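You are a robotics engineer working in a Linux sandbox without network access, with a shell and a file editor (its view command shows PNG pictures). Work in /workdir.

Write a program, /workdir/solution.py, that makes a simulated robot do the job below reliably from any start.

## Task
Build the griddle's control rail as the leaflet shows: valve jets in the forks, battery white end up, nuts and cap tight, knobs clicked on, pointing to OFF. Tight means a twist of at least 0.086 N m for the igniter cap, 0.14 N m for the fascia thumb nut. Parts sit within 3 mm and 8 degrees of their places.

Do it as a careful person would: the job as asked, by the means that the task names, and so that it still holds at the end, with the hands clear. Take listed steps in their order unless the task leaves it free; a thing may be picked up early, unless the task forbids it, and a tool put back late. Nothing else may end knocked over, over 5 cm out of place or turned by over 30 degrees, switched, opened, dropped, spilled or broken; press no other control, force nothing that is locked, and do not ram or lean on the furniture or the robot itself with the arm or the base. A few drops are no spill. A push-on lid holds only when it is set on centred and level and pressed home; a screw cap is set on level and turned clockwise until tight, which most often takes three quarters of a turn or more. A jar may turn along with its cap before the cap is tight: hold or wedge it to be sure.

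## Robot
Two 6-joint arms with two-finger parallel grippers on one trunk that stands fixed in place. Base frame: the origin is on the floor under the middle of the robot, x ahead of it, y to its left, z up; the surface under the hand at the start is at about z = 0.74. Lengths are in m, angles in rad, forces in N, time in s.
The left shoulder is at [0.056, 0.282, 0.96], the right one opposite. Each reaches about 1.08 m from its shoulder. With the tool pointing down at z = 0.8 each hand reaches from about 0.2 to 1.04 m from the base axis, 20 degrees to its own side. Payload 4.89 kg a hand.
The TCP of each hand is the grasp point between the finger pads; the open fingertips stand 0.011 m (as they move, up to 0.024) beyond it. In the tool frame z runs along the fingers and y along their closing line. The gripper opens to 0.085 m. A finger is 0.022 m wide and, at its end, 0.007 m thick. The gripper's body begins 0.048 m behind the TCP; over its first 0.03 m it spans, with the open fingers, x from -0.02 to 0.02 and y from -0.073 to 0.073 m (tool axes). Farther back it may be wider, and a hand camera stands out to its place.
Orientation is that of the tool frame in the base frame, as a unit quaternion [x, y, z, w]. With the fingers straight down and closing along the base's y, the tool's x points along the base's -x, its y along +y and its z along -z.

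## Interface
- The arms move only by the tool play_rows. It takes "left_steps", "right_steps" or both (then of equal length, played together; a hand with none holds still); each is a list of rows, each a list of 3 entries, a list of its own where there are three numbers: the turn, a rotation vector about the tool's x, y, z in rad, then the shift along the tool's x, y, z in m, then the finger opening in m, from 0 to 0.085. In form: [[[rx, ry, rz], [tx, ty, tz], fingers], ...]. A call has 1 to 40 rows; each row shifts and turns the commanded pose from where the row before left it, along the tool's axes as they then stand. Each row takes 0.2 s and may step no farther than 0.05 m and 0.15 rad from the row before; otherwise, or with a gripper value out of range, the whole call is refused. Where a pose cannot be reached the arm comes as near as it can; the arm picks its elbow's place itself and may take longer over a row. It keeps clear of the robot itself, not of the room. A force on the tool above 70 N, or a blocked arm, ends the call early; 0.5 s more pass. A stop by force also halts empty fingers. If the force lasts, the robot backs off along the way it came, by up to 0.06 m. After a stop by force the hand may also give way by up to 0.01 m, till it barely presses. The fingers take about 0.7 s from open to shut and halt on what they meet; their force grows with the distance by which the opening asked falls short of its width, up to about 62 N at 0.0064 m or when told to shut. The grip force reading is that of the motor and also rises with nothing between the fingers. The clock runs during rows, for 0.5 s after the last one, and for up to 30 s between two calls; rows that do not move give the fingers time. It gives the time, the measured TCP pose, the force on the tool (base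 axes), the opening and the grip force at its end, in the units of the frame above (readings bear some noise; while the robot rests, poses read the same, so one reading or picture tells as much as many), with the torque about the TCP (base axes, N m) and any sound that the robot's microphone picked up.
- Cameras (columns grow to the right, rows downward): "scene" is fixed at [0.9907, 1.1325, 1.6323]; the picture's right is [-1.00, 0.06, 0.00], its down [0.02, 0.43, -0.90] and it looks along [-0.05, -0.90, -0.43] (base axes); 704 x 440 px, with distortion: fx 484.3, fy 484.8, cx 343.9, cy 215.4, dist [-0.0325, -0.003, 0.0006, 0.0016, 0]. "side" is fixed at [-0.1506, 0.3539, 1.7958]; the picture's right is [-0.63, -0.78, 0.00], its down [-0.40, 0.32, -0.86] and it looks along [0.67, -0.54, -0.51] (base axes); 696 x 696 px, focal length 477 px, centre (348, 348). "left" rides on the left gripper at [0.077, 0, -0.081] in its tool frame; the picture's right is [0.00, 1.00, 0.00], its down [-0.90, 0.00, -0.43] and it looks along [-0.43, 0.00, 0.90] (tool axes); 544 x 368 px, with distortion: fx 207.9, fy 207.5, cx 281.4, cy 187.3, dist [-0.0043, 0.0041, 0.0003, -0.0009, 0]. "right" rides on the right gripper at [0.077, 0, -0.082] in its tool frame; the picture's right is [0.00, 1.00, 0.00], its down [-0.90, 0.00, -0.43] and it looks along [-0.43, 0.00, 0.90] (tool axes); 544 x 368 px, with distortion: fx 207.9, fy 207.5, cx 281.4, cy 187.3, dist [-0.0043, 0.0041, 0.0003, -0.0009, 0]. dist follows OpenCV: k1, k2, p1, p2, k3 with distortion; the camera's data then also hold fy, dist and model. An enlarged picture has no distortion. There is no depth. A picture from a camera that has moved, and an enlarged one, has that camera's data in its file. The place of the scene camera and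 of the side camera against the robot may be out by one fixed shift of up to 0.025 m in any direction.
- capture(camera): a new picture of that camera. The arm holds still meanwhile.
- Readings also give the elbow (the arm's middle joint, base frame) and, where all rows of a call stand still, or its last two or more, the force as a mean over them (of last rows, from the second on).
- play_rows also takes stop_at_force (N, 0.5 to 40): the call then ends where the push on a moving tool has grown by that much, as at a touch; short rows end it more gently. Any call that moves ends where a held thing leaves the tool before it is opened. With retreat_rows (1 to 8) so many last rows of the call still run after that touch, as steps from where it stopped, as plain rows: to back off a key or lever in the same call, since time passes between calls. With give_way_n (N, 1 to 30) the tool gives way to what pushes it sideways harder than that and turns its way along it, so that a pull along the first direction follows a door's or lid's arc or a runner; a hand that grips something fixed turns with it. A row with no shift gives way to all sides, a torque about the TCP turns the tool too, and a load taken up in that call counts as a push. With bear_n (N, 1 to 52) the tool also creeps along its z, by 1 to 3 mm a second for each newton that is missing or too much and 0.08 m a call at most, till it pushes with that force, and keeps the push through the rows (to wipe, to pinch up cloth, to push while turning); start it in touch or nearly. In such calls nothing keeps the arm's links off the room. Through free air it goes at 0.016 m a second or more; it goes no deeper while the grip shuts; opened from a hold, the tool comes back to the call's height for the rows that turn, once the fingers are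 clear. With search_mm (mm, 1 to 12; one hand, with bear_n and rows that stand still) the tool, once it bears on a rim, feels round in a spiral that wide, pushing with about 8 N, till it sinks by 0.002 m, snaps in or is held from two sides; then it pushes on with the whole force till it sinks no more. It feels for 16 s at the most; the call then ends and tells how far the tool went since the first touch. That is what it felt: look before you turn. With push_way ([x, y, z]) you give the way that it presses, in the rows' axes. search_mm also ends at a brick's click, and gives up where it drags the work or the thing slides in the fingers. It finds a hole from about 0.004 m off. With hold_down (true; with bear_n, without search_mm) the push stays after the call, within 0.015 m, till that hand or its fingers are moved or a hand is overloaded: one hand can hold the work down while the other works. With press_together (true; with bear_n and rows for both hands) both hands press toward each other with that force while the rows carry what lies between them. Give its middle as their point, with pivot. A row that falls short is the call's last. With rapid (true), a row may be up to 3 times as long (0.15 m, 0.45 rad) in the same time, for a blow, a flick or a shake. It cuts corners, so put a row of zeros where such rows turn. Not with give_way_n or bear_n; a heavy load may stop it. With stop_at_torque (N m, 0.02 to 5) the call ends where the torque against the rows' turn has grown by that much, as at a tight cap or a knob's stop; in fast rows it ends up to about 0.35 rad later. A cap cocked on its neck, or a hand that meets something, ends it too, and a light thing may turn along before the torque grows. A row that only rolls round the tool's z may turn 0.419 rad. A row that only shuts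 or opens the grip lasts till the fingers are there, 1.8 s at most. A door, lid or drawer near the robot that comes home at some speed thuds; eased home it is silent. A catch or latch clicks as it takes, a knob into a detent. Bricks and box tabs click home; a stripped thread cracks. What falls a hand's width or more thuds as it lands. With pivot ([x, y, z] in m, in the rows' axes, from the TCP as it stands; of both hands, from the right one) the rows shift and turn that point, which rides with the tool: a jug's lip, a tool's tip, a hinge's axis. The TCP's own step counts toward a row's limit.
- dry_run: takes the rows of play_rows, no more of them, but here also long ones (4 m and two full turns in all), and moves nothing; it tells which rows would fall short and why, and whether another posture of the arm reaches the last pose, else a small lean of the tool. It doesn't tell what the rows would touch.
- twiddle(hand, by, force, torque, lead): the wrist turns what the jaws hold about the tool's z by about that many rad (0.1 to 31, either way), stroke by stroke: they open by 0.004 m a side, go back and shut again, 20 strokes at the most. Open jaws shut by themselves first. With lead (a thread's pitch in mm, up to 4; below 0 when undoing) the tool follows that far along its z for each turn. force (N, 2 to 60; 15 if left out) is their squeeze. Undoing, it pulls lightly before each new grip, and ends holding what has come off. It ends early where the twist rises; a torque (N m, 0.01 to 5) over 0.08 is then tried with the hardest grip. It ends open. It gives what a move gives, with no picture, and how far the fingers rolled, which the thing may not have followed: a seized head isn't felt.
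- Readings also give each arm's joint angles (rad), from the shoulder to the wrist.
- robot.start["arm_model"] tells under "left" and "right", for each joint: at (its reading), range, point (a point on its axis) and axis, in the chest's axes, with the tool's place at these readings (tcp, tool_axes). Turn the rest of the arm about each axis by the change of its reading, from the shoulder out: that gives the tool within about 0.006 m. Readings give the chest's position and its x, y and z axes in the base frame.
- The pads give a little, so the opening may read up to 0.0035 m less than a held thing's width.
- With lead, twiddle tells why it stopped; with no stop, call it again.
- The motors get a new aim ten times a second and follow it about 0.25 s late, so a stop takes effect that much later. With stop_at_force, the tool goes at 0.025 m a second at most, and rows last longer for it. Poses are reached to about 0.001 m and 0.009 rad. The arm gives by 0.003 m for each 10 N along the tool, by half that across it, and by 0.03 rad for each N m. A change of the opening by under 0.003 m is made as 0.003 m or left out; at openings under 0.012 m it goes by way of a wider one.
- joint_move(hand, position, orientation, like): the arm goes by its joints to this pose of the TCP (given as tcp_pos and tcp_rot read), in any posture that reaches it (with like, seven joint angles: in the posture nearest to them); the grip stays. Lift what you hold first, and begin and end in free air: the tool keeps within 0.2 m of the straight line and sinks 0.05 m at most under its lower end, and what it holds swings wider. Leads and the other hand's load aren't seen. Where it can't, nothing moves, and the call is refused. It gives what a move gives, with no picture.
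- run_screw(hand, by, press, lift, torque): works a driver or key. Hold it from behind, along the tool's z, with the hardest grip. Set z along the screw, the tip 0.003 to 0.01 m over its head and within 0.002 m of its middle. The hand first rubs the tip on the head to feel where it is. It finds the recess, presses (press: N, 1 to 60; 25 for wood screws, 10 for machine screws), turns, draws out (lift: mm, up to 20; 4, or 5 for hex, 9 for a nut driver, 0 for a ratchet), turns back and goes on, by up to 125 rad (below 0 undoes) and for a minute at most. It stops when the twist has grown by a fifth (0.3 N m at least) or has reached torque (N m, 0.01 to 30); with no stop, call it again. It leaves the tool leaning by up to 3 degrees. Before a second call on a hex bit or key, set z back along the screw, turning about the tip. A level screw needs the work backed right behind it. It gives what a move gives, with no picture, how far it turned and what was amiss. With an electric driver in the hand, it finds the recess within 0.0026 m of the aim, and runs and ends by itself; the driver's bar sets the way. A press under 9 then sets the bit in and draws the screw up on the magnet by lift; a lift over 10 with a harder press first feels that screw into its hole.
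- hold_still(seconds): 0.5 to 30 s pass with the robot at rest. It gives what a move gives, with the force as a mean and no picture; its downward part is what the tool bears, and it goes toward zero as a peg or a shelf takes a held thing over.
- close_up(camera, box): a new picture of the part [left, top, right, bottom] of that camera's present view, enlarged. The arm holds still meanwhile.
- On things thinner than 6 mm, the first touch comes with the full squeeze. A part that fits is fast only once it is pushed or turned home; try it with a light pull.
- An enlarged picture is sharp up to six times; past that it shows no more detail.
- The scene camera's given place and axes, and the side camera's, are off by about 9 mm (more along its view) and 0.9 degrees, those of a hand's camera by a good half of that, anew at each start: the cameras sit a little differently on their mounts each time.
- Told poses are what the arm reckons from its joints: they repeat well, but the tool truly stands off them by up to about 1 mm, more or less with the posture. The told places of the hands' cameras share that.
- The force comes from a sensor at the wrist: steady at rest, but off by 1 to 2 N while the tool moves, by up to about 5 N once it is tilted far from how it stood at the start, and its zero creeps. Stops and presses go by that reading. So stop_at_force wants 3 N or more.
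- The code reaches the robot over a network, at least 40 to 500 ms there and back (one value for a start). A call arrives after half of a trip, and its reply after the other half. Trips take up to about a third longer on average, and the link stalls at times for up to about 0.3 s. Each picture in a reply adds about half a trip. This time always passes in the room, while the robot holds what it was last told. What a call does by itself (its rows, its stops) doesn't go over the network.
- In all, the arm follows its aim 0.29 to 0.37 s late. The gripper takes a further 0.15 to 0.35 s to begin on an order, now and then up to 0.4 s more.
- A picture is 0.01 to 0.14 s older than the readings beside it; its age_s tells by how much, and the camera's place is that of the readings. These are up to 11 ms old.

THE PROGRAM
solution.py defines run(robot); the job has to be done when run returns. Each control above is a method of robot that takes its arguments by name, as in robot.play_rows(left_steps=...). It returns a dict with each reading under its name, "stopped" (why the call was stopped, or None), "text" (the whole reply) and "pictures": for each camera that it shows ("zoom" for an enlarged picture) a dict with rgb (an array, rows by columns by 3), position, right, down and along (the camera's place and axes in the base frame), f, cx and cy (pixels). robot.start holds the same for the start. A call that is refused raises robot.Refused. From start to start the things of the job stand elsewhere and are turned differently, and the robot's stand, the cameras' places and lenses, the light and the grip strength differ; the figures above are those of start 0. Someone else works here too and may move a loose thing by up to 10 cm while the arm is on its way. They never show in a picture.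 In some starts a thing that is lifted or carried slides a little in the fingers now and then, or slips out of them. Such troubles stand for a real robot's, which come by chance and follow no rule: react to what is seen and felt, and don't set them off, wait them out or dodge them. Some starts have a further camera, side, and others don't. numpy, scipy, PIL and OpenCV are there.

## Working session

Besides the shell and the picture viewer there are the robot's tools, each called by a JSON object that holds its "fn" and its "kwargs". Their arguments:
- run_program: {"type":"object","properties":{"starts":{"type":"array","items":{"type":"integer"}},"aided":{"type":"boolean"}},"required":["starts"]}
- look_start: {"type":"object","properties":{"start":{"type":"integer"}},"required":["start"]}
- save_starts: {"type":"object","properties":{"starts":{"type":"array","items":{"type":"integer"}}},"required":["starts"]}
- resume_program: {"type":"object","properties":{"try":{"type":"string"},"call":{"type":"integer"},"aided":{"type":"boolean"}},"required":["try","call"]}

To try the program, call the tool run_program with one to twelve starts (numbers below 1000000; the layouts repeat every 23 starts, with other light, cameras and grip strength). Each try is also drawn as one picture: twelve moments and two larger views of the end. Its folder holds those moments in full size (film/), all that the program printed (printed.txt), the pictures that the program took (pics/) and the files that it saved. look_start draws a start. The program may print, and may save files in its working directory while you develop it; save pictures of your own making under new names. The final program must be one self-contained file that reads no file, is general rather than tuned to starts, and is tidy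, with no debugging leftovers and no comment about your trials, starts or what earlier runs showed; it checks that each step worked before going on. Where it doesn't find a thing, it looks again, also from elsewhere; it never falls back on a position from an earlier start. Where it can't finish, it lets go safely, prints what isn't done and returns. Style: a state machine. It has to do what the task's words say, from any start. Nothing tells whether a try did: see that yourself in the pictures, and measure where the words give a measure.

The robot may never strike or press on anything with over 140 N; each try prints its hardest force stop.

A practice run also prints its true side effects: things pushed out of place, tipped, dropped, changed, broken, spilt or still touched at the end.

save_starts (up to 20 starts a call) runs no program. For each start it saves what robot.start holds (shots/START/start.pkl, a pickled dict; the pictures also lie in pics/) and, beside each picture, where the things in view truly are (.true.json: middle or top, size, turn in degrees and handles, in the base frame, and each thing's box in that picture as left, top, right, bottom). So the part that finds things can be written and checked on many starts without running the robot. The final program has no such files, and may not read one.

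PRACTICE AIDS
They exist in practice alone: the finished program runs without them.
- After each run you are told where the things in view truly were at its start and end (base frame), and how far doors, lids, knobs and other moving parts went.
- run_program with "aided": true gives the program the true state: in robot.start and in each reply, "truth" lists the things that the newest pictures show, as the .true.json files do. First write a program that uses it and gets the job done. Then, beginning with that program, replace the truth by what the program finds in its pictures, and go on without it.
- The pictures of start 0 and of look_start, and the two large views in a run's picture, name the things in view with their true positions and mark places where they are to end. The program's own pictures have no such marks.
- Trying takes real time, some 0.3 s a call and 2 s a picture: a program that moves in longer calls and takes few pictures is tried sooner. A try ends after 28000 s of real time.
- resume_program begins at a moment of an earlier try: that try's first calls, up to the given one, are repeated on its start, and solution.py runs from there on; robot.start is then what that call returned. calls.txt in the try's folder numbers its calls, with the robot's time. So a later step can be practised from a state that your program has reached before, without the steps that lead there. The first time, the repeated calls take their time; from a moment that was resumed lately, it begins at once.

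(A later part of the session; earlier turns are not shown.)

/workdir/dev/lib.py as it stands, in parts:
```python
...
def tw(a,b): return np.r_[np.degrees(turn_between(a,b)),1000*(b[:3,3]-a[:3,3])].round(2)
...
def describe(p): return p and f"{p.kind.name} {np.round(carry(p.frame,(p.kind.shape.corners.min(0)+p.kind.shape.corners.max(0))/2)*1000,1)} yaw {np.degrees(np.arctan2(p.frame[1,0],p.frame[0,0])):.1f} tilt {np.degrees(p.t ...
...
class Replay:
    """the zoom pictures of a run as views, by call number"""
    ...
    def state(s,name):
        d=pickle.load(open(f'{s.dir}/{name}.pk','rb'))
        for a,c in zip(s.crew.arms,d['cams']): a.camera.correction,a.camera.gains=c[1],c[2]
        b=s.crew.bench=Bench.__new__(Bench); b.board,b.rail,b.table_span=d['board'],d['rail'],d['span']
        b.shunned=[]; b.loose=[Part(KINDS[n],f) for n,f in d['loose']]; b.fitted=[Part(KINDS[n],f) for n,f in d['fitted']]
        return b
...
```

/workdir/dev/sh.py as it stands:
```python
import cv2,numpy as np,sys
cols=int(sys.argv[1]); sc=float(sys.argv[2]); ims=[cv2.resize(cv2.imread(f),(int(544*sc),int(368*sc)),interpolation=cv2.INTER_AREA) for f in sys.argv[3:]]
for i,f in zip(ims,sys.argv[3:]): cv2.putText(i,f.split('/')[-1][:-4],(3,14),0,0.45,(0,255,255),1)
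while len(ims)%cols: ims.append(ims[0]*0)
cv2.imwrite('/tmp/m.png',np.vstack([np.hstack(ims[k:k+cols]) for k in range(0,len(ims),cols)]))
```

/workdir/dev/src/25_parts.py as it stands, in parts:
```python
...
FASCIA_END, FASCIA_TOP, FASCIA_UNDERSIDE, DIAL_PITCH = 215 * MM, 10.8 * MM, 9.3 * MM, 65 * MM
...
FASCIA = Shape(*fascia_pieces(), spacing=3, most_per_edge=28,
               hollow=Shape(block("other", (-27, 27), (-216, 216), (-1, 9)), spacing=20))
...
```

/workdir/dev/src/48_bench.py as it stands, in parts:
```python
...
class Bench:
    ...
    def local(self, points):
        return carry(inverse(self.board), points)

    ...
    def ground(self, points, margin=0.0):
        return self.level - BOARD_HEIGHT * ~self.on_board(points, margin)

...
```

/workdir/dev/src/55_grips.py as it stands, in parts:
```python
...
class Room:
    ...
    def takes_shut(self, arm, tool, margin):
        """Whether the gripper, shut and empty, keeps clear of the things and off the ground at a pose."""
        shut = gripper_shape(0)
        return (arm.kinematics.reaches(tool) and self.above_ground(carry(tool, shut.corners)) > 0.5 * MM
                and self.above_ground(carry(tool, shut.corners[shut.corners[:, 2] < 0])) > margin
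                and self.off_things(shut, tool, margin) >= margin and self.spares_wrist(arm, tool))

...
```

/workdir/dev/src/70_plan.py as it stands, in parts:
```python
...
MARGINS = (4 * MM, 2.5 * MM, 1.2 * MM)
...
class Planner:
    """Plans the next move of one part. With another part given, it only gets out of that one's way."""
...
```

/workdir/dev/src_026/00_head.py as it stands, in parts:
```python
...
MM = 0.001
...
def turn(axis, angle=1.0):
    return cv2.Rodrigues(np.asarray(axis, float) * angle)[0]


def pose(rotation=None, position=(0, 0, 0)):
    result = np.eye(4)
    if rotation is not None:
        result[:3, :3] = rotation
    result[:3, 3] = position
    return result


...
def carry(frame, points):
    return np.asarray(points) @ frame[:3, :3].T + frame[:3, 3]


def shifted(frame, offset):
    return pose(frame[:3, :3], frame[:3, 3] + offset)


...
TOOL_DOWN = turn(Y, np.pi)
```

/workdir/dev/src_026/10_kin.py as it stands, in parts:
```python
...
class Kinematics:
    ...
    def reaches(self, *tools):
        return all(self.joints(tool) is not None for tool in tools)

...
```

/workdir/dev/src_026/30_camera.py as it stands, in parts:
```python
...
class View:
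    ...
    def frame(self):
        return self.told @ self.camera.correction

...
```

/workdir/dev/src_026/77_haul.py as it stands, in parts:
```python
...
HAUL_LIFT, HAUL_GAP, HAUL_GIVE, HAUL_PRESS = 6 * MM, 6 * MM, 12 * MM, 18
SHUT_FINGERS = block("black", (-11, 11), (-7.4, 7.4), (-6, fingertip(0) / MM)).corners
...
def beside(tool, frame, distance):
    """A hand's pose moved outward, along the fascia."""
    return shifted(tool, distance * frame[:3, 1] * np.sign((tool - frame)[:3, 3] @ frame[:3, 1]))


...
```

{"fn": "run_program", "kwargs": {"starts": [45,60,74,49,57,35,65,40], "aided": true}}

```text
start 45: the program ran to its end; ended at 1570 s after 580 calls; force stops 0; side effects: none; picture: runs/027_start45/film.png
truly, at the start (base frame, m): gas valve middle [0.922, 0.302, 0.783], turned 144.0 degrees; gas valve middle [0.7, 0.36, 0.783], turned 5.0 degrees; gas valve middle [0.944, 0.401, 0.783], turned 73.0 degrees; gas valve middle [0.801, 0.27, 0.783], turned 156.0 degrees; igniter barrel middle [0.733, 0.198, 0.778], turned -69.0 degrees; igniter battery middle [0.705, -0.1, 0.777], turned -156.0 degrees; control fascia middle [0.975, -0.015, 0.757], turned -90.0 degrees; burner knob middle [0.749, -0.448, 0.759], turned -6.0 degrees; burner knob middle [0.881, -0.445, 0.76], turned 115.0 degrees; burner knob middle [0.941, -0.312, 0.765], turned -143.0 degrees; burner knob middle [0.937, -0.405, 0.765], turned 176.0 degrees; igniter cap middle [0.637, -0.021, 0.754], turned 35.0 degrees; fascia thumb nut middle [0.687, 0.04, 0.751], turned 90.0 degrees; fascia thumb nut middle [0.762, -0.216, 0.759], turned 100.0 degrees; gas rail middle [0.845, -0.002, 0.798], turned -90.0 degrees
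truly, at the end (base frame, m): gas valve middle [0.861, 0.13, 0.823], turned -90.0 degrees; gas valve middle [0.86, -0.094, 0.823], turned -90.0 degrees; gas valve middle [0.86, -0.16, 0.823], turned -91.0 degrees; gas valve middle [0.86, 0.065, 0.823], turned -90.0 degrees; igniter barrel middle [0.845, -0.015, 0.818], turned -92.0 degrees; igniter battery middle [0.845, -0.014, 0.829], turned -154.0 degrees; control fascia middle [0.845, -0.014, 0.824], turned -90.0 degrees; burner knob middle [0.846, 0.066, 0.846], turned -91.0 degrees; burner knob middle [0.846, 0.13, 0.846], turned -92.0 degrees; burner knob middle [0.846, -0.094, 0.846], turned -90.0 degrees; burner knob middle [0.846, -0.16, 0.846], turned -90.0 degrees; igniter cap middle [0.845, -0.015, 0.848], turned -133.0 degrees; fascia thumb nut middle [0.846, 0.18, 0.837], turned -109.0 degrees; fascia thumb nut middle [0.845, -0.21, 0.837], turned 70.0 degrees
pick: the knob is not where it was
The control rail is built.

start 60: the program ran to its end; ended at 1442 s after 548 calls; force stops 0; side effects: none; picture: runs/027_start60/film.png
truly, at the start (base frame, m): gas valve middle [0.927, 0.351, 0.783], turned -158.0 degrees; gas valve middle [0.81, 0.441, 0.783], turned 138.0 degrees; gas valve middle [0.862, 0.36, 0.783], turned 115.0 degrees; gas valve middle [0.691, 0.252, 0.783], turned -37.0 degrees; igniter barrel middle [0.655, 0.416, 0.778], turned 35.0 degrees; igniter battery middle [0.612, 0.005, 0.765], turned -6.0 degrees; control fascia middle [0.929, 0.013, 0.757], turned 84.0 degrees; burner knob middle [0.749, -0.42, 0.755], turned -158.0 degrees; burner knob middle [0.665, -0.254, 0.765], turned -20.0 degrees; burner knob middle [0.896, -0.357, 0.765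], turned 98.0 degrees; burner knob middle [0.941, -0.244, 0.765], turned 46.0 degrees; igniter cap middle [0.626, -0.038, 0.754], turned -90.0 degrees; fascia thumb nut middle [0.637, 0.024, 0.751], turned -90.0 degrees; fascia thumb nut middle [0.69, -0.15, 0.759], turned -90.0 degrees; gas rail middle [0.795, 0.048, 0.798], turned -90.0 degrees; griddle board middle [0.81, 0.035, 0.753], turned -90.0 degrees
truly, at the end (base frame, m): gas valve middle [0.81, 0.18, 0.823], turned -89.0 degrees; gas valve middle [0.81, -0.045, 0.823], turned -90.0 degrees; gas valve middle [0.81, 0.115, 0.823], turned -90.0 degrees; gas valve middle [0.811, -0.11, 0.823], turned -90.0 degrees; igniter barrel middle [0.796, 0.035, 0.818], turned -2.0 degrees; igniter battery middle [0.796, 0.035, 0.829], turned -8.0 degrees; control fascia middle [0.796, 0.034, 0.824], turned -90.0 degrees; burner knob middle [0.796, 0.115, 0.846], turned -89.0 degrees; burner knob middle [0.796, 0.18, 0.846], turned -91.0 degrees; burner knob middle [0.796, -0.045, 0.846], turned -90.0 degrees; burner knob middle [0.796, -0.11, 0.846], turned -89.0 degrees; igniter cap middle [0.796, 0.035, 0.848], turned 29.0 degrees; fascia thumb nut middle [0.795, -0.16, 0.837], turned 81.0 degrees; fascia thumb nut middle [0.796, 0.23, 0.837], turned -87.0 degrees
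pick: the nut is not where it was
The control rail is built.

start 74: the program ran to its end; ended at 1428 s after 484 calls; force stops 0; side effects: none; picture: runs/027_start74/film.png
truly, at the start (base frame, m): gas valve middle [0.867, 0.33, 0.783], turned -144.0 degrees; gas valve middle [0.787, 0.327, 0.783], turned -76.0 degrees; gas valve middle [0.799, 0.423, 0.783], turned 154.0 degrees; gas valve middle [0.696, 0.154, 0.783], turned 75.0 degrees; igniter barrel middle [0.68, 0.243, 0.778], turned 150.0 degrees; igniter battery middle [0.635, -0.082, 0.765], turned -55.0 degrees; control fascia middle [0.902, 0.073, 0.757], turned 92.0 degrees; burner knob middle [0.617, -0.25, 0.753], turned 176.0 degrees; burner knob middle [0.72, -0.396, 0.76], turned -35.0 degrees; burner knob middle [0.753, -0.298, 0.765], turned -106.0 degrees; burner knob middle [0.839, -0.337, 0.765], turned 47.0 degrees; igniter cap middle [0.679, -0.089, 0.766], turned -41.0 degrees; fascia thumb nut middle [0.626, 0.006, 0.751], turned 92.0 degrees; fascia thumb nut middle [0.69, -0.15, 0.759], turned -90.0 degrees; gas rail middle [0.795, 0.048, 0.798], turned -90.0 degrees; griddle board middle [0.81, 0.035, 0.753], turned -90.0 degrees
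truly, at the end (base frame, m): gas valve middle [0.811, 0.114, 0.823], turned -91.0 degrees; gas valve middle [0.811, 0.179, 0.823], turned -90.0 degrees; gas valve middle [0.811, -0.046, 0.823], turned -90.0 degrees; gas valve middle [0.811, -0.111, 0.823], turned -90.0 degrees; igniter barrel middle [0.796, 0.035, 0.818], turned 88.0 degrees; igniter battery middle [0.796, 0.034, 0.829], turned -61.0 degrees; control fascia middle [0.796, 0.034, 0.824], turned -90.0 degrees; burner knob middle [0.796, 0.179, 0.846], turned -90.0 degrees; burner knob middle [0.797, 0.114, 0.846], turned -91.0 degrees; burner knob middle [0.797, -0.046, 0.846], turned -90.0 degrees; burner knob middle [0.796, -0.111, 0.846], turned -91.0 degrees; igniter cap middle [0.796, 0.035, 0.848], turned -81.0 degrees; fascia thumb nut middle [0.796, -0.16, 0.837], turned -167.0 degrees; fascia thumb nut middle [0.796, 0.23, 0.837], turned -77.0 degrees
pick: the nut is not where it was
The control rail is built.

start 49: the program ran to its end; ended at 1288 s after 516 calls; force stops 0; side effects: none; picture: runs/027_start49/film.png
truly, at the start (base frame, m): gas valve middle [0.663, 0.076, 0.783], turned 102.0 degrees; gas valve middle [0.927, 0.276, 0.783], turned 121.0 degrees; gas valve middle [0.658, 0.382, 0.783], turned 136.0 degrees; gas valve middle [0.813, 0.291, 0.767], turned 68.0 degrees; igniter barrel middle [0.655, 0.305, 0.778], turned -13.0 degrees; igniter battery middle [0.617, -0.027, 0.765], turned -152.0 degrees; control fascia middle [0.925, -0.015, 0.757], turned -90.0 degrees; burner knob middle [0.606, -0.292, 0.753], turned -108.0 degrees; burner knob middle [0.774, -0.468, 0.753], turned 156.0 degrees; burner knob middle [0.869, -0.33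, 0.765], turned 99.0 degrees; burner knob middle [0.755, -0.292, 0.765], turned 135.0 degrees; igniter cap middle [0.599, -0.113, 0.754], turned 24.0 degrees; fascia thumb nut middle [0.636, 0.018, 0.75], turned -92.0 degrees; fascia thumb nut middle [0.657, -0.195, 0.759], turned 117.0 degrees; gas rail middle [0.795, -0.002, 0.798], turned -90.0 degrees
truly, at the end (base frame, m): gas valve middle [0.81, -0.161, 0.823], turned -90.0 degrees; gas valve middle [0.81, -0.096, 0.823], turned -90.0 degrees; gas valve middle [0.81, 0.064, 0.823], turned -88.0 degrees; gas valve middle [0.81, 0.129, 0.823], turned -90.0 degrees; igniter barrel middle [0.795, -0.016, 0.818], turned -2.0 degrees; igniter battery middle [0.795, -0.016, 0.829], turned -150.0 degrees; control fascia middle [0.795, -0.017, 0.824], turned -90.0 degrees; burner knob middle [0.796, 0.129, 0.846], turned -90.0 degrees; burner knob middle [0.796, 0.064, 0.846], turned -90.0 degrees; burner knob middle [0.795, -0.096, 0.846], turned -90.0 degrees; burner knob middle [0.795, -0.161, 0.846], turned -90.0 degrees; igniter cap middle [0.795, -0.016, 0.848], turned -105.0 degrees; fascia thumb nut middle [0.795, -0.211, 0.837], turned -77.0 degrees; fascia thumb nut middle [0.795, 0.179, 0.837], turned 139.0 degrees
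pick: the valve is not where it was
The control rail is built.

start 57: the program ran to its end; ended at 1207 s after 452 calls; force stops 0; side effects: none; picture: runs/027_start57/film.png
truly, at the start (base frame, m): gas valve middle [0.699, 0.133, 0.783], turned 98.0 degrees; gas valve middle [0.77, 0.239, 0.783], turned 126.0 degrees; gas valve middle [0.882, 0.306, 0.783], turned 107.0 degrees; gas valve middle [0.784, 0.322, 0.783], turned 103.0 degrees; igniter barrel middle [0.691, 0.329, 0.778], turned 4.0 degrees; igniter battery middle [0.62, 0.005, 0.747], turned 88.0 degrees; control fascia middle [0.947, -0.022, 0.757], turned 95.0 degrees; burner knob middle [0.677, -0.493, 0.761], turned -62.0 degrees; burner knob middle [0.634, -0.405, 0.759], turned 87.0 degrees; burner knob middle [0.789, -0.363, 0.765], turned -143.0 degrees; burner knob middle [0.891, -0.341, 0.765], turned -132.0 degrees; igniter cap middle [0.609, -0.076, 0.754], turned 83.0 degrees; fascia thumb nut middle [0.649, -0.123, 0.759], turned 2.0 degrees; fascia thumb nut middle [0.68, -0.268, 0.759], turned 35.0 degrees; gas rail middle [0.795, -0.052, 0.798], turned -90.0 degrees
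truly, at the end (base frame, m): gas valve middle [0.811, -0.21, 0.823], turned -90.0 degrees; gas valve middle [0.81, 0.015, 0.823], turned -90.0 degrees; gas valve middle [0.81, -0.145, 0.823], turned -89.0 degrees; gas valve middle [0.811, 0.08, 0.823], turned -90.0 degrees; igniter barrel middle [0.796, -0.065, 0.818], turned -2.0 degrees; igniter battery middle [0.796, -0.065, 0.829], turned -65.0 degrees; control fascia middle [0.796, -0.066, 0.824], turned -90.0 degrees; burner knob middle [0.796, -0.145, 0.846], turned -90.0 degrees; burner knob middle [0.796, -0.21, 0.846], turned -91.0 degrees; burner knob middle [0.796, 0.015, 0.846], turned -89.0 degrees; burner knob middle [0.796, 0.08, 0.846], turned -90.0 degrees; igniter cap middle [0.796, -0.065, 0.848], turned 36.0 degrees; fascia thumb nut middle [0.795, 0.13, 0.837], turned -5.0 degrees; fascia thumb nut middle [0.796, -0.26, 0.837], turned 12.0 degrees
The control rail is built.

start 35: the program ran to its end; ended at 1388 s after 558 calls; force stops 0; side effects: none; picture: runs/027_start35/film.png
truly, at the start (base frame, m): gas valve middle [0.666, 0.307, 0.783], turned 180.0 degrees; gas valve middle [0.668, 0.372, 0.783], turned -176.0 degrees; gas valve middle [0.833, 0.437, 0.783], turned 26.0 degrees; gas valve middle [0.642, 0.236, 0.783], turned 82.0 degrees; igniter barrel middle [0.686, 0.154, 0.778], turned -16.0 degrees; igniter battery middle [0.618, -0.111, 0.747], turned -87.0 degrees; control fascia middle [0.925, 0.035, 0.757], turned -90.0 degrees; burner knob middle [0.608, -0.247, 0.753], turned -38.0 degrees; burner knob middle [0.7, -0.406, 0.753], turned -122.0 degrees; burner knob middle [0.869, -0.253, 0.765], turned 71.0 degrees; burner knob middle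 [0.817, -0.368, 0.765], turned 25.0 degrees; igniter cap middle [0.593, 0.003, 0.754], turned -162.0 degrees; fascia thumb nut middle [0.634, 0.069, 0.749], turned 5.0 degrees; fascia thumb nut middle [0.69, -0.15, 0.759], turned -90.0 degrees; gas rail middle [0.795, 0.048, 0.798], turned -90.0 degrees; griddle board middle [0.81, 0.035, 0.753], turned -90.0 degrees
truly, at the end (base frame, m): gas valve middle [0.811, -0.046, 0.823], turned -91.0 degrees; gas valve middle [0.811, 0.114, 0.823], turned -90.0 degrees; gas valve middle [0.811, 0.179, 0.823], turned -91.0 degrees; gas valve middle [0.81, -0.111, 0.823], turned -89.0 degrees; igniter barrel middle [0.796, 0.034, 0.818], turned -2.0 degrees; igniter battery middle [0.796, 0.034, 0.829], turned 54.0 degrees; control fascia middle [0.795, 0.034, 0.824], turned -90.0 degrees; burner knob middle [0.796, 0.179, 0.846], turned -89.0 degrees; burner knob middle [0.796, -0.046, 0.846], turned -88.0 degrees; burner knob middle [0.796, 0.114, 0.846], turned -86.0 degrees; burner knob middle [0.796, -0.111, 0.846], turned -93.0 degrees; igniter cap middle [0.796, 0.034, 0.848], turned 102.0 degrees; fascia thumb nut middle [0.796, -0.161, 0.837], turned 126.0 degrees; fascia thumb nut middle [0.796, 0.229, 0.837], turned -85.0 degrees
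pick: the fingers did not close well on the knob
The control rail is built.

start 65: the program ran to its end; ended at 848 s after 388 calls; force stops 0; side effects: none; picture: runs/027_start65/film.png
truly, at the start (base frame, m): gas valve middle [0.852, 0.228, 0.783], turned -83.0 degrees; gas valve middle [0.774, 0.173, 0.783], turned 35.0 degrees; gas valve middle [0.738, 0.001, 0.783], turned 164.0 degrees; gas valve middle [0.972, 0.226, 0.783], turned -66.0 degrees; igniter barrel middle [0.74, 0.094, 0.778], turned 166.0 degrees; igniter battery middle [0.687, -0.227, 0.765], turned 156.0 degrees; control fascia middle [1.011, -0.244, 0.752], turned -91.0 degrees; burner knob middle [0.886, -0.614, 0.753], turned 16.0 degrees; burner knob middle [0.756, -0.449, 0.765], turned 159.0 degrees; burner knob middle [0.958, -0.548, 0.765], turned 33.0 degrees; burner knob middle [0.82, -0.484, 0.765], turned -122.0 degrees; igniter cap middle [0.739, -0.284, 0.766], turned 91.0 degrees; fascia thumb nut middle [0.671, -0.155, 0.747], turned 162.0 degrees; fascia thumb nut middle [0.74, -0.35, 0.759], turned -90.0 degrees; gas rail middle [0.845, -0.152, 0.798], turned -90.0 degrees
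truly, at the end (base frame, m): gas valve middle [0.86, -0.02, 0.823], turned -90.0 degrees; gas valve middle [0.86, -0.085, 0.823], turned -90.0 degrees; gas valve middle [0.86, -0.31, 0.823], turned -90.0 degrees; gas valve middle [0.86, -0.245, 0.823], turned -90.0 degrees; igniter barrel middle [0.845, -0.165, 0.818], turned 90.0 degrees; igniter battery middle [0.687, -0.227, 0.765], turned 156.0 degrees; control fascia middle [1.011, -0.244, 0.752], turned -91.0 degrees; burner knob middle [0.886, -0.614, 0.753], turned 16.0 degrees; burner knob middle [0.756, -0.449, 0.765], turned 159.0 degrees; burner knob middle [0.958, -0.548, 0.765], turned 33.0 degrees; burner knob middle [0.82, -0.484, 0.765], turned -122.0 degrees; igniter cap middle [0.739, -0.284, 0.766], turned 91.0 degrees; fascia thumb nut middle [0.671, -0.155, 0.747], turned 162.0 degrees; fascia thumb nut middle [0.74, -0.35, 0.759], turned -90.0 degrees
set_down: the valve slipped from the fingers
haul: the fingers would pass over the fascia's end
choose: there is no way to take a fascia
haul: the fingers would pass over the fascia's end
choose: there is no way to take a fascia
haul: the fingers would pass over the fascia's end
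choose: there is no way to take a fascia
haul: the fingers would pass over the fascia's end
choose: there is no way to take a fascia
Not done: fascia, nut, battery, cap, knob

start 40: the program ran to its end; ended at 1348 s after 458 calls; force stops 0; side effects: none; picture: runs/027_start40/film.png
truly, at the start (base frame, m): gas valve middle [0.759, 0.16, 0.783], turned 86.0 degrees; gas valve middle [0.901, 0.269, 0.783], turned 28.0 degrees; gas valve middle [0.678, 0.137, 0.783], turned 157.0 degrees; gas valve middle [0.703, 0.246, 0.783], turned 5.0 degrees; igniter barrel middle [0.882, 0.212, 0.778], turned -179.0 degrees; igniter battery middle [0.682, -0.105, 0.777], turned -73.0 degrees; control fascia middle [0.925, -0.115, 0.757], turned -90.0 degrees; burner knob middle [0.772, -0.556, 0.753], turned -131.0 degrees; burner knob middle [0.693, -0.572, 0.755], turned -156.0 degrees; burner knob middle [0.936, -0.373, 0.765], turned -63.0 degrees; burner knob middle [0.913, -0.454, 0.765], turned -118.0 degrees; igniter cap middle [0.616, -0.178, 0.755], turned 86.0 degrees; fascia thumb nut middle [0.7, -0.143, 0.759], turned 83.0 degrees; fascia thumb nut middle [0.667, -0.304, 0.759], turned 37.0 degrees; gas rail middle [0.795, -0.102, 0.798], turned -90.0 degrees
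truly, at the end (base frame, m): gas valve middle [0.811, 0.03, 0.823], turned -90.0 degrees; gas valve middle [0.81, -0.035, 0.823], turned -90.0 degrees; gas valve middle [0.81, -0.259, 0.823], turned -90.0 degrees; gas valve middle [0.81, -0.194, 0.823], turned -90.0 degrees; igniter barrel middle [0.796, -0.115, 0.818], turned 178.0 degrees; igniter battery middle [0.796, -0.115, 0.829], turned -80.0 degrees; control fascia middle [0.796, -0.114, 0.824], turned -90.0 degrees; burner knob middle [0.796, 0.03, 0.846], turned -90.0 degrees; burner knob middle [0.796, -0.259, 0.846], turned -91.0 degrees; burner knob middle [0.796, -0.035, 0.846], turned -91.0 degrees; burner knob middle [0.796, -0.194, 0.846], turned -90.0 degrees; igniter cap middle [0.796, -0.115, 0.848], turned -108.0 degrees; fascia thumb nut middle [0.796, 0.08, 0.837], turned 123.0 degrees; fascia thumb nut middle [0.795, -0.31, 0.837], turned 21.0 degrees
The control rail is built.
```

```bash
cd /workdir/dev; grep -n "fascia\|SETBACK" ../runs/027_start65/log.txt | grep -v "truth" | cut -c1-200 | head -60; grep " truth " ../runs/027_start65/log.txt | tail -1 | grep -o "('control fascia[^)]*)"; ls ../runs/027_start65 | tr '\n' ' '
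```

```text
46:[41] fascia matches [0.4]
116:[95] HAVE fascia [1010.8 -245.3  752.1] yaw -0.5 tilt 11.9 s 0.81
221:[141] SETBACK the valve slipped from the fingers
239:[155] still there fascia [1010.8 -245.3  752.1] yaw -0.5 tilt 11.9 s 0.81 0.6954
256:[160] HAVE fascia [1010.8 -245.3  752.1] yaw -0.5 tilt 11.9 s 0.81
454:[265] MOVE fascia [1010.8 -245.3  752.1] yaw -0.5 tilt 11.9 s 0.81 False [ 0.9415 -0.105   0.7528]
461:[270] refound fascia [1009.7 -243.8  752.1] yaw -0.3 tilt 12.0 s 0.70 [-1.0825  1.5028 -0.006 ]
462:[270] SETBACK the fingers would pass over the fascia's end
481:[285] still there fascia [1009.7 -243.8  752.1] yaw -0.3 tilt 12.0 s 0.81 0.6568
490:[285] HAVE fascia [1009.7 -243.8  752.1] yaw -0.3 tilt 12.0 s 0.81
501:[285] SETBACK there is no way to take a fascia
527:[299] fascia matches [0.4, 0.25, 0.17]
536:[299] HAVE fascia [1010.8 -245.5  752.1] yaw -0.6 tilt 11.9 s 0.81
539:[299] MOVE fascia [1010.8 -245.5  752.1] yaw -0.6 tilt 11.9 s 0.81 False [ 0.9415 -0.105   0.7528]
546:[304] refound fascia [1009.8 -243.7  752.2] yaw -0.4 tilt 12.0 s 0.74 [-0.962   1.7525  0.0644]
547:[304] SETBACK the fingers would pass over the fascia's end
574:[319] still there fascia [1009.8 -243.7  752.2] yaw -0.4 tilt 12.0 s 0.81 0.6864
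583:[319] HAVE fascia [1009.8 -243.7  752.2] yaw -0.4 tilt 12.0 s 0.81
586:[319] SETBACK there is no way to take a fascia
611:[332] fascia matches [0.38, 0.24, 0.19]
620:[332] HAVE fascia [1010.4 -245.7  752.1] yaw -0.6 tilt 11.9 s 0.81
623:[332] MOVE fascia [1010.4 -245.7  752.1] yaw -0.6 tilt 11.9 s 0.81 False [ 0.9415 -0.105   0.7528]
630:[337] refound fascia [1009.9 -243.8  752.1] yaw -0.4 tilt 12.1 s 0.72 [-0.5179  1.948  -0.0466]
631:[337] SETBACK the fingers would pass over the fascia's end
658:[352] still there fascia [1009.9 -243.8  752.1] yaw -0.4 tilt 12.1 s 0.81 0.5992
667:[352] HAVE fascia [1009.9 -243.8  752.1] yaw -0.4 tilt 12.1 s 0.81
670:[352] SETBACK there is no way to take a fascia
696:[366] fascia matches [0.4, 0.27, 0.17]
705:[366] HAVE fascia [1010.6 -245.4  752.1] yaw -0.5 tilt 11.9 s 0.80
708:[366] MOVE fascia [1010.6 -245.4  752.1] yaw -0.5 tilt 11.9 s 0.80 False [ 0.9415 -0.105   0.7528]
715:[371] refound fascia [1009.8 -244.1  752.3] yaw -0.4 tilt 11.9 s 0.75 [-0.8527  1.3036  0.1446]
716:[371] SETBACK the fingers would pass over the fascia's end
743:[386] still there fascia [1009.8 -244.1  752.3] yaw -0.4 tilt 11.9 s 0.80 0.6719
752:[386] HAVE fascia [1009.8 -244.1  752.3] yaw -0.4 tilt 11.9 s 0.80
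755:[386] SETBACK there is no way to take a fascia
('control fascia', [1.011, -0.244, 0.752], -91.0, 12, [0.74, 0.763])
after_114.jpg after_133.jpg after_179.jpg after_213.jpg after_265.jpg calls.txt film film.png hold_105.pk hold_124.pk hold_170.pk hold_189.pk hold_204.pk hold_223.pk hold_241.pk hold_256.pk log.txt pics present_105.jpg present_124.jpg present_170.jpg present_204.jpg present_256.jpg printed.txt refound_117.jpg refound_135.jpg refound_163.jpg refound_182.jpg refound_197.jpg refound_216.jpg refound_234.jpg refound_249.jpg refound_270.jpg refound_304.jpg refound_337.jpg refound_371.jpg refound_98.jpg solution.py start.pk state1.pk state2.pk state3.pk state4.pk state5.pk 
```

```bash
cd /workdir/dev; cat > _t.py <<'EOF'
exec(open('lib.py').read())
r=Replay('027_start65'); b=r.state('state5'); crew=r.crew
part=next(p for p in b.loose if p.kind.name=='fascia')
print('board',b.board[:3,3],'rail',b.rail[:3,3], tw(pose(),b.board))
def show(frame):
    part.frame=frame
    print(describe(part)); print('corners local',(b.local(carry(frame,FASCIA.corners))*1000).round(1).tolist())
    pl=Planner(crew,part); room=pl.room
    for arm in crew.arms:
        facing = np.sign(frame[1, 1]); end = facing * arm.side
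        for forward,outward,azimuth in sorted(itertools.product(np.arange(0, 1, 0.12), (0.08, 0.33), np.arange(4)),key=lambda angles: angles[0] + angles[1] + 0.1 * (angles[2] % 2)):
            h0=pose(turn(X, -end * outward) @ turn(Y, -facing * forward) @ turn(Z, azimuth * np.pi / 2) @ TOOL_DOWN,(0, end * FASCIA_END, 0.02))
            hold=h0
            for _ in range(3):
                corners = carry(frame @ hold, SHUT_FINGERS)
                hold = shifted(hold, (1.2 * MM - np.min(corners[:, 2] - b.ground(corners, 3 * MM))) * Z)
                corners = carry(hold, SHUT_FINGERS) - FASCIA_UNDERSIDE * Z
                inner = corners[np.argsort(end * corners[:, 1])[:4]]
                cut = np.array([inner[inner[:, 2].argmin()]] + [a + (b_ - a) * a[2] / (a[2] - b_[2]) for a in inner for b_ in inner if a[2] < 0 < b_[2]])
                middle = (cut[:, 0].min() + cut[:, 0].max()) / 2
                hold = shifted(hold, (0.05 * frame[2, 0] - middle, end * FASCIA_END - cut[-1, 1], 0))
            tool=frame@hold
            if arm.kinematics.reaches(tool):
                t2=beside(tool,frame,HAUL_GAP)
                print(arm.hand,round(forward,2),outward,azimuth,'depth',round(inner[:,2].min()*1000,1),'cut',(cut[:,0]*1000).round(1),'tips x',(np.sort(b.local(carry(tool,SHUT_FINGERS))[[1,3,5,7],0])*1000).round(1),room.takes_shut(arm,tool,MARGINS[1]),arm.kinematics.reaches(beside(tool,frame,-HAUL_GIVE)),room.takes_shut(arm,t2,MARGINS[1]),room.takes_shut(arm,shifted(t2,0.05*Z),MARGINS[1]))
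f=part.frame; show(f); show(shifted(f,(-0.0011,0.0015,0)))
EOF
python3 _t.py; python3 sh.py 2 0.8 ../runs/027_start65/refound_270.jpg $(ls ../runs/027_start65/pics/*zoom.png | sort -V | tail -8 | head -3)
```

```text
board [ 0.8445 -0.1649  0.7528] rail [ 0.8445 -0.166   0.7528] [   0.      0.     -0.03  844.5  -164.94  752.84]
fascia [1010.8 -245.3  752.1] yaw -0.5 tilt 11.9 s 0.00
corners local [[135.0, -295.0, -0.0], [137.2, -295.0, 10.5], [138.7, 135.0, -0.0], [140.9, 135.0, 10.5], [191.8, -295.5, -12.0], [194.0, -295.5, -1.4], [195.5, 134.5, -12.0], [197.7, 134.5, -1.4]]
left 0.84 0.08 0 depth -2.9 cut [-10.   -7.4 -13.2 -10.6] tips x [158.5 158.6 176.3 176.4] False False False True
left 0.84 0.08 2 depth -2.9 cut [-10.   -7.4 -13.2 -10.6] tips x [158.5 158.6 176.3 176.4] True False True True
left 0.84 0.08 1 depth -2.3 cut [-10.1  -8.  -12.6 -11. ] tips x [158.5 158.7 170.5 170.6] True False True True
left 0.84 0.08 3 depth -2.3 cut [-10.1  -8.  -12.6 -11. ] tips x [158.5 158.7 170.5 170.6] True False True True
left 0.96 0.08 0 depth -2.7 cut [ -9.3 -13.2  -7.4 -10.2] tips x [159.2 159.3 175.3 175.4] False True False False
left 0.96 0.08 2 depth -2.7 cut [ -9.3 -13.2  -7.4 -10.2] tips x [159.2 159.3 175.3 175.4] True True True True
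left 0.72 0.33 0 depth 0.7 cut [-10.3] tips x [158.2 159.1 177.2 178.1] False False False True
left 0.72 0.33 2 depth 0.7 cut [-10.3] tips x [158.2 159.1 177.2 178.1] True False True True
left 0.96 0.08 1 depth -2.2 cut [ -9.5  -7.9 -12.6 -10.7] tips x [159.1 159.3 169.9 170.1] True True True True
left 0.96 0.08 3 depth -2.2 cut [ -9.5  -7.9 -12.6 -10.7] tips x [159.1 159.3 169.9 170.1] True True True True
left 0.72 0.33 1 depth 3.0 cut [-10.3] tips x [158.3 159.5 171.1 172.4] True True True True
left 0.72 0.33 3 depth 3.0 cut [-10.3] tips x [158.3 159.5 171.1 172.4] True True True True
left 0.84 0.33 0 depth 0.7 cut [-10.3] tips x [158.2 159.1 175.8 176.7] False True False False
left 0.84 0.33 2 depth 0.7 cut [-10.3] tips x [158.2 159.1 175.8 176.7] True True True True
left 0.84 0.33 1 depth 3.0 cut [-10.3] tips x [158.3 159.5 170.1 171.4] True True True True
left 0.84 0.33 3 depth 3.0 cut [-10.3] tips x [158.3 159.5 170.1 171.4] True True True True
left 0.96 0.33 0 depth 0.7 cut [-10.3] tips x [158.2 159.1 174.1 175. ] False True False False
left 0.96 0.33 2 depth 0.7 cut [-10.3] tips x [158.2 159.1 174.1 175. ] True True True True
left 0.96 0.33 1 depth 3.0 cut [-10.3] tips x [158.3 159.5 169.  170.2] True True True True
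left 0.96 0.33 3 depth 3.0 cut [-10.3] tips x [158.3 159.5 169.  170.2] True True True True
right 0.36 0.08 0 depth -3.7 cut [-14.   -4.1 -15.4 -13. ] tips x [150.  150.3 171.7 172.1] True True True True
right 0.36 0.08 2 depth -3.7 cut [-14.   -4.1 -15.4 -13. ] tips x [150.  150.3 171.7 172.1] True True True True
right 0.36 0.08 1 depth -2.9 cut [-13.   -5.2 -14.1 -12.7] tips x [150.8 151.4 165.5 166. ] True True True True
right 0.36 0.08 3 depth -2.9 cut [-13.   -5.2 -14.1 -12.7] tips x [150.8 151.4 165.5 166. ] True True True True
right 0.48 0.08 0 depth -3.4 cut [-12.4  -5.9 -14.2 -11.9] tips x [151.9 152.2 173.  173.4] True True True True
right 0.48 0.08 2 depth -3.4 cut [-12.4  -5.9 -14.2 -11.9] tips x [151.9 152.2 173.  173.4] True True True True
right 0.48 0.08 1 depth -2.7 cut [-11.9  -6.7 -13.3 -12. ] tips x [152.3 152.8 166.5 167.1] True True True True
right 0.48 0.08 3 depth -2.7 cut [-11.9  -6.7 -13.3 -12. ] tips x [152.3 152.8 166.5 167.1] True True True True
right 0.6 0.08 0 depth -3.2 cut [-11.4  -6.8 -13.6 -11.3] tips x [153.  153.4 173.3 173.7] True True True True
right 0.6 0.08 2 depth -3.2 cut [-11.4  -6.8 -13.6 -11.3] tips x [153.  153.4 173.3 173.7] True True True True
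right 0.36 0.33 0 depth 0.7 cut [-10.3] tips x [154.3 155.4 175.9 177. ] True True True True
right 0.36 0.33 2 depth 0.7 cut [-10.3] tips x [154.3 155.4 175.9 177. ] True True True True
right 0.6 0.08 1 depth -2.5 cut [-11.2  -7.5 -12.9 -11.6] tips x [153.2 153.7 166.9 167.4] True True True True
right 0.6 0.08 3 depth -2.5 cut [-11.2  -7.5 -12.9 -11.6] tips x [153.2 153.7 166.9 167.4] True True True True
right 0.36 0.33 1 depth 3.0 cut [-10.3] tips x [154.2 155.9 168.8 170.4] True True True True
right 0.36 0.33 3 depth 3.0 cut [-10.3] tips x [154.2 155.9 168.8 170.4] True True True True
right 0.72 0.08 0 depth -3.0 cut [-10.7  -7.2 -13.3 -10.9] tips x [153.9 154.2 173.  173.4] True True True True
right 0.72 0.08 2 depth -3.0 cut [-10.7  -7.2 -13.3 -10.9] tips x [153.9 154.2 173.  173.4] True False True True
right 0.48 0.33 0 depth 0.7 cut [-10.3] tips x [154.3 155.4 175.3 176.4] True True True True
right 0.72 0.08 1 depth -2.4 cut [-10.6  -7.8 -12.7 -11.2] tips x [153.9 154.4 166.8 167.3] True True True True
right 0.72 0.08 3 depth -2.4 cut [-10.6  -7.8 -12.7 -11.2] tips x [153.9 154.4 166.8 167.3] True True True True
right 0.48 0.33 1 depth 3.0 cut [-10.3] tips x [154.2 155.9 168.4 170. ] True True True True
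right 0.48 0.33 3 depth 3.0 cut [-10.3] tips x [154.2 155.9 168.4 170. ] True True True True
right 0.84 0.08 0 depth -2.9 cut [-10.   -7.4 -13.2 -10.6] tips x [154.6 155.  172.3 172.7] True True True True
right 0.6 0.33 0 depth 0.7 cut [-10.3] tips x [154.3 155.4 174.4 175.5] True True True True
right 0.84 0.08 1 depth -2.3 cut [-10.1  -8.  -12.6 -11. ] tips x [154.5 155.  166.4 166.9] True True True True
right 0.84 0.08 3 depth -2.3 cut [-10.1  -8.  -12.6 -11. ] tips x [154.5 155.  166.4 166.9] True True True True
right 0.6 0.33 1 depth 3.0 cut [-10.3] tips x [154.2 155.9 167.8 169.4] True True True True
right 0.6 0.33 3 depth 3.0 cut [-10.3] tips x [154.2 155.9 167.8 169.4] True True True True
right 0.96 0.08 0 depth -2.7 cut [ -9.3 -13.2  -7.4 -10.2] tips x [155.3 155.6 171.3 171.7] True True True True
right 0.72 0.33 0 depth 0.7 cut [-10.3] tips x [154.3 155.4 173.2 174.3] True True True True
right 0.96 0.08 1 depth -2.2 cut [ -9.5  -7.9 -12.6 -10.7] tips x [155.  155.6 165.8 166.4] True True True True
right 0.96 0.08 3 depth -2.2 cut [ -9.5  -7.9 -12.6 -10.7] tips x [155.  155.6 165.8 166.4] True True True True
right 0.72 0.33 1 depth 3.0 cut [-10.3] tips x [154.2 155.9 167.  168.6] True True True True
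right 0.72 0.33 3 depth 3.0 cut [-10.3] tips x [154.2 155.9 167.  168.6] True True True True
right 0.84 0.33 0 depth 0.7 cut [-10.3] tips x [154.3 155.4 171.8 172.9] True True True True
right 0.84 0.33 1 depth 3.0 cut [-10.3] tips x [154.2 155.9 166.  167.6] True True True True
right 0.84 0.33 3 depth 3.0 cut [-10.3] tips x [154.2 155.9 166.  167.6] True True True True
right 0.96 0.33 0 depth 0.7 cut [-10.3] tips x [154.3 155.4 170.1 171.2] False True False True
right 0.96 0.33 1 depth 3.0 cut [-10.3] tips x [154.2 155.9 164.8 166.5] True True True True
right 0.96 0.33 3 depth 3.0 cut [-10.3] tips x [154.2 155.9 164.8 166.5] True True True True
fascia [1009.7 -243.8  752.1] yaw -0.5 tilt 11.9 s 0.00
corners local [[133.9, -293.5, -0.0], [136.1, -293.5, 10.5], [137.6, 136.5, -0.0], [139.8, 136.5, 10.5], [190.7, -294.0, -12.0], [192.9, -294.0, -1.4], [194.4, 136.0, -12.0], [196.6, 136.0, -1.4]]
left 0.84 0.08 0 depth -2.9 cut [-10.   -7.4 -13.2 -10.6] tips x [157.4 157.5 175.2 175.3] False False False True
left 0.84 0.08 2 depth -2.9 cut [-10.   -7.4 -13.2 -10.6] tips x [157.4 157.5 175.2 175.3] True False True True
left 0.84 0.08 1 depth -2.3 cut [-10.1  -8.  -12.6 -11. ] tips x [157.4 157.6 169.4 169.5] True True True True
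left 0.84 0.08 3 depth -2.3 cut [-10.1  -8.  -12.6 -11. ] tips x [157.4 157.6 169.4 169.5] True True True True
left 0.96 0.08 0 depth -2.7 cut [ -9.3 -13.2  -7.4 -10.2] tips x [158.1 158.2 174.2 174.3] False True False False
left 0.96 0.08 2 depth -2.7 cut [ -9.3 -13.2  -7.4 -10.2] tips x [158.1 158.2 174.2 174.3] True True True True
left 0.72 0.33 0 depth 0.7 cut [-10.3] tips x [157.1 158.  176.1 177. ] False True False True
left 0.72 0.33 2 depth 0.7 cut [-10.3] tips x [157.1 158.  176.1 177. ] True True True True
left 0.96 0.08 1 depth -2.2 cut [ -9.5  -7.9 -12.6 -10.7] tips x [158.  158.1 168.8 169. ] False True True True
left 0.96 0.08 3 depth -2.2 cut [ -9.5  -7.9 -12.6 -10.7] tips x [158.  158.1 168.8 169. ] False True True True
left 0.72 0.33 1 depth 3.0 cut [-10.3] tips x [157.2 158.4 170.  171.3] True True True True
left 0.72 0.33 3 depth 3.0 cut [-10.3] tips x [157.2 158.4 170.  171.3] True True True True
left 0.84 0.33 0 depth 0.7 cut [-10.3] tips x [157.1 158.  174.7 175.6] False True False False
left 0.84 0.33 2 depth 0.7 cut [-10.3] tips x [157.1 158.  174.7 175.6] True True True True
left 0.84 0.33 1 depth 3.0 cut [-10.3] tips x [157.2 158.4 169.  170.3] True True True True
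left 0.84 0.33 3 depth 3.0 cut [-10.3] tips x [157.2 158.4 169.  170.3] True True True True
left 0.96 0.33 0 depth 0.7 cut [-10.3] tips x [157.1 158.  173.  173.9] False True False False
left 0.96 0.33 2 depth 0.7 cut [-10.3] tips x [157.1 158.  173.  173.9] True True True True
left 0.96 0.33 1 depth 3.0 cut [-10.3] tips x [157.2 158.4 167.9 169.1] True True True True
left 0.96 0.33 3 depth 3.0 cut [-10.3] tips x [157.2 158.4 167.9 169.1] True True True True
right 0.36 0.08 0 depth -3.7 cut [-14.   -4.1 -15.4 -13. ] tips x [148.9 149.2 170.6 171. ] True True True True
right 0.36 0.08 2 depth -3.7 cut [-14.   -4.1 -15.4 -13. ] tips x [148.9 149.2 170.6 171. ] True True True True
right 0.36 0.08 1 depth -2.9 cut [-13.   -5.2 -14.1 -12.7] tips x [149.7 150.3 164.4 164.9] True True True True
right 0.36 0.08 3 depth -2.9 cut [-13.   -5.2 -14.1 -12.7] tips x [149.7 150.3 164.4 164.9] True True True True
right 0.48 0.08 0 depth -3.4 cut [-12.4  -5.9 -14.2 -11.9] tips x [150.8 151.1 171.9 172.3] True True True True
right 0.48 0.08 2 depth -3.4 cut [-12.4  -5.9 -14.2 -11.9] tips x [150.8 151.1 171.9 172.3] True True True True
right 0.48 0.08 1 depth -2.7 cut [-11.9  -6.7 -13.3 -12. ] tips x [151.2 151.7 165.4 166. ] True True True True
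right 0.48 0.08 3 depth -2.7 cut [-11.9  -6.7 -13.3 -12. ] tips x [151.2 151.7 165.4 166. ] True True True True
right 0.6 0.08 0 depth -3.2 cut [-11.4  -6.8 -13.6 -11.3] tips x [151.9 152.3 172.2 172.6] True True True True
right 0.6 0.08 2 depth -3.2 cut [-11.4  -6.8 -13.6 -11.3] tips x [151.9 152.3 172.2 172.6] True True True True
right 0.36 0.33 0 depth 0.7 cut [-10.3] tips x [153.2 154.3 174.8 175.9] True True True True
right 0.36 0.33 2 depth 0.7 cut [-10.3] tips x [153.2 154.3 174.8 175.9] True True True True
right 0.6 0.08 1 depth -2.5 cut [-11.2  -7.5 -12.9 -11.6] tips x [152.1 152.6 165.8 166.3] True True True True
right 0.6 0.08 3 depth -2.5 cut [-11.2  -7.5 -12.9 -11.6] tips x [152.1 152.6 165.8 166.3] True True True True
right 0.36 0.33 1 depth 3.0 cut [-10.3] tips x [153.1 154.8 167.7 169.3] True True True True
right 0.36 0.33 3 depth 3.0 cut [-10.3] tips x [153.1 154.8 167.7 169.3] True True True True
right 0.72 0.08 0 depth -3.0 cut [-10.7  -7.2 -13.3 -10.9] tips x [152.8 153.1 171.9 172.3] True True True True
right 0.72 0.08 2 depth -3.0 cut [-10.7  -7.2 -13.3 -10.9] tips x [152.8 153.1 171.9 172.3] True False True True
right 0.48 0.33 0 depth 0.7 cut [-10.3] tips x [153.2 154.3 174.2 175.3] True True True True
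right 0.72 0.08 1 depth -2.4 cut [-10.6  -7.8 -12.7 -11.2] tips x [152.8 153.3 165.7 166.2] True True True True
right 0.72 0.08 3 depth -2.4 cut [-10.6  -7.8 -12.7 -11.2] tips x [152.8 153.3 165.7 166.2] True True True True
right 0.48 0.33 1 depth 3.0 cut [-10.3] tips x [153.1 154.8 167.3 168.9] True True True True
right 0.48 0.33 3 depth 3.0 cut [-10.3] tips x [153.1 154.8 167.3 168.9] True True True True
right 0.84 0.08 0 depth -2.9 cut [-10.   -7.4 -13.2 -10.6] tips x [153.5 153.9 171.2 171.6] True True True True
right 0.6 0.33 0 depth 0.7 cut [-10.3] tips x [153.2 154.3 173.3 174.4] True True True True
right 0.84 0.08 1 depth -2.3 cut [-10.1  -8.  -12.6 -11. ] tips x [153.4 153.9 165.3 165.8] True True True True
right 0.84 0.08 3 depth -2.3 cut [-10.1  -8.  -12.6 -11. ] tips x [153.4 153.9 165.3 165.8] True True True True
right 0.6 0.33 1 depth 3.0 cut [-10.3] tips x [153.1 154.8 166.7 168.3] True True True True
right 0.6 0.33 3 depth 3.0 cut [-10.3] tips x [153.1 154.8 166.7 168.3] True True True True
right 0.96 0.08 0 depth -2.7 cut [ -9.3 -13.2  -7.4 -10.2] tips x [154.2 154.5 170.2 170.6] True True True True
right 0.72 0.33 0 depth 0.7 cut [-10.3] tips x [153.2 154.3 172.1 173.2] True True True True
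right 0.96 0.08 1 depth -2.2 cut [ -9.5  -7.9 -12.6 -10.7] tips x [153.9 154.5 164.7 165.3] True True True True
right 0.96 0.08 3 depth -2.2 cut [ -9.5  -7.9 -12.6 -10.7] tips x [153.9 154.5 164.7 165.3] True True True True
right 0.72 0.33 1 depth 3.0 cut [-10.3] tips x [153.1 154.8 165.9 167.5] True True True True
right 0.72 0.33 3 depth 3.0 cut [-10.3] tips x [153.1 154.8 165.9 167.5] True True True True
right 0.84 0.33 0 depth 0.7 cut [-10.3] tips x [153.2 154.3 170.7 171.8] True True True True
right 0.84 0.33 1 depth 3.0 cut [-10.3] tips x [153.1 154.8 164.9 166.5] True True True True
right 0.84 0.33 3 depth 3.0 cut [-10.3] tips x [153.1 154.8 164.9 166.5] True True True True
right 0.96 0.33 0 depth 0.7 cut [-10.3] tips x [153.2 154.3 169.  170.1] False True False True
right 0.96 0.33 1 depth 3.0 cut [-10.3] tips x [153.1 154.8 163.7 165.4] True True True True
right 0.96 0.33 3 depth 3.0 cut [-10.3] tips x [153.1 154.8 163.7 165.4] True True True True
```

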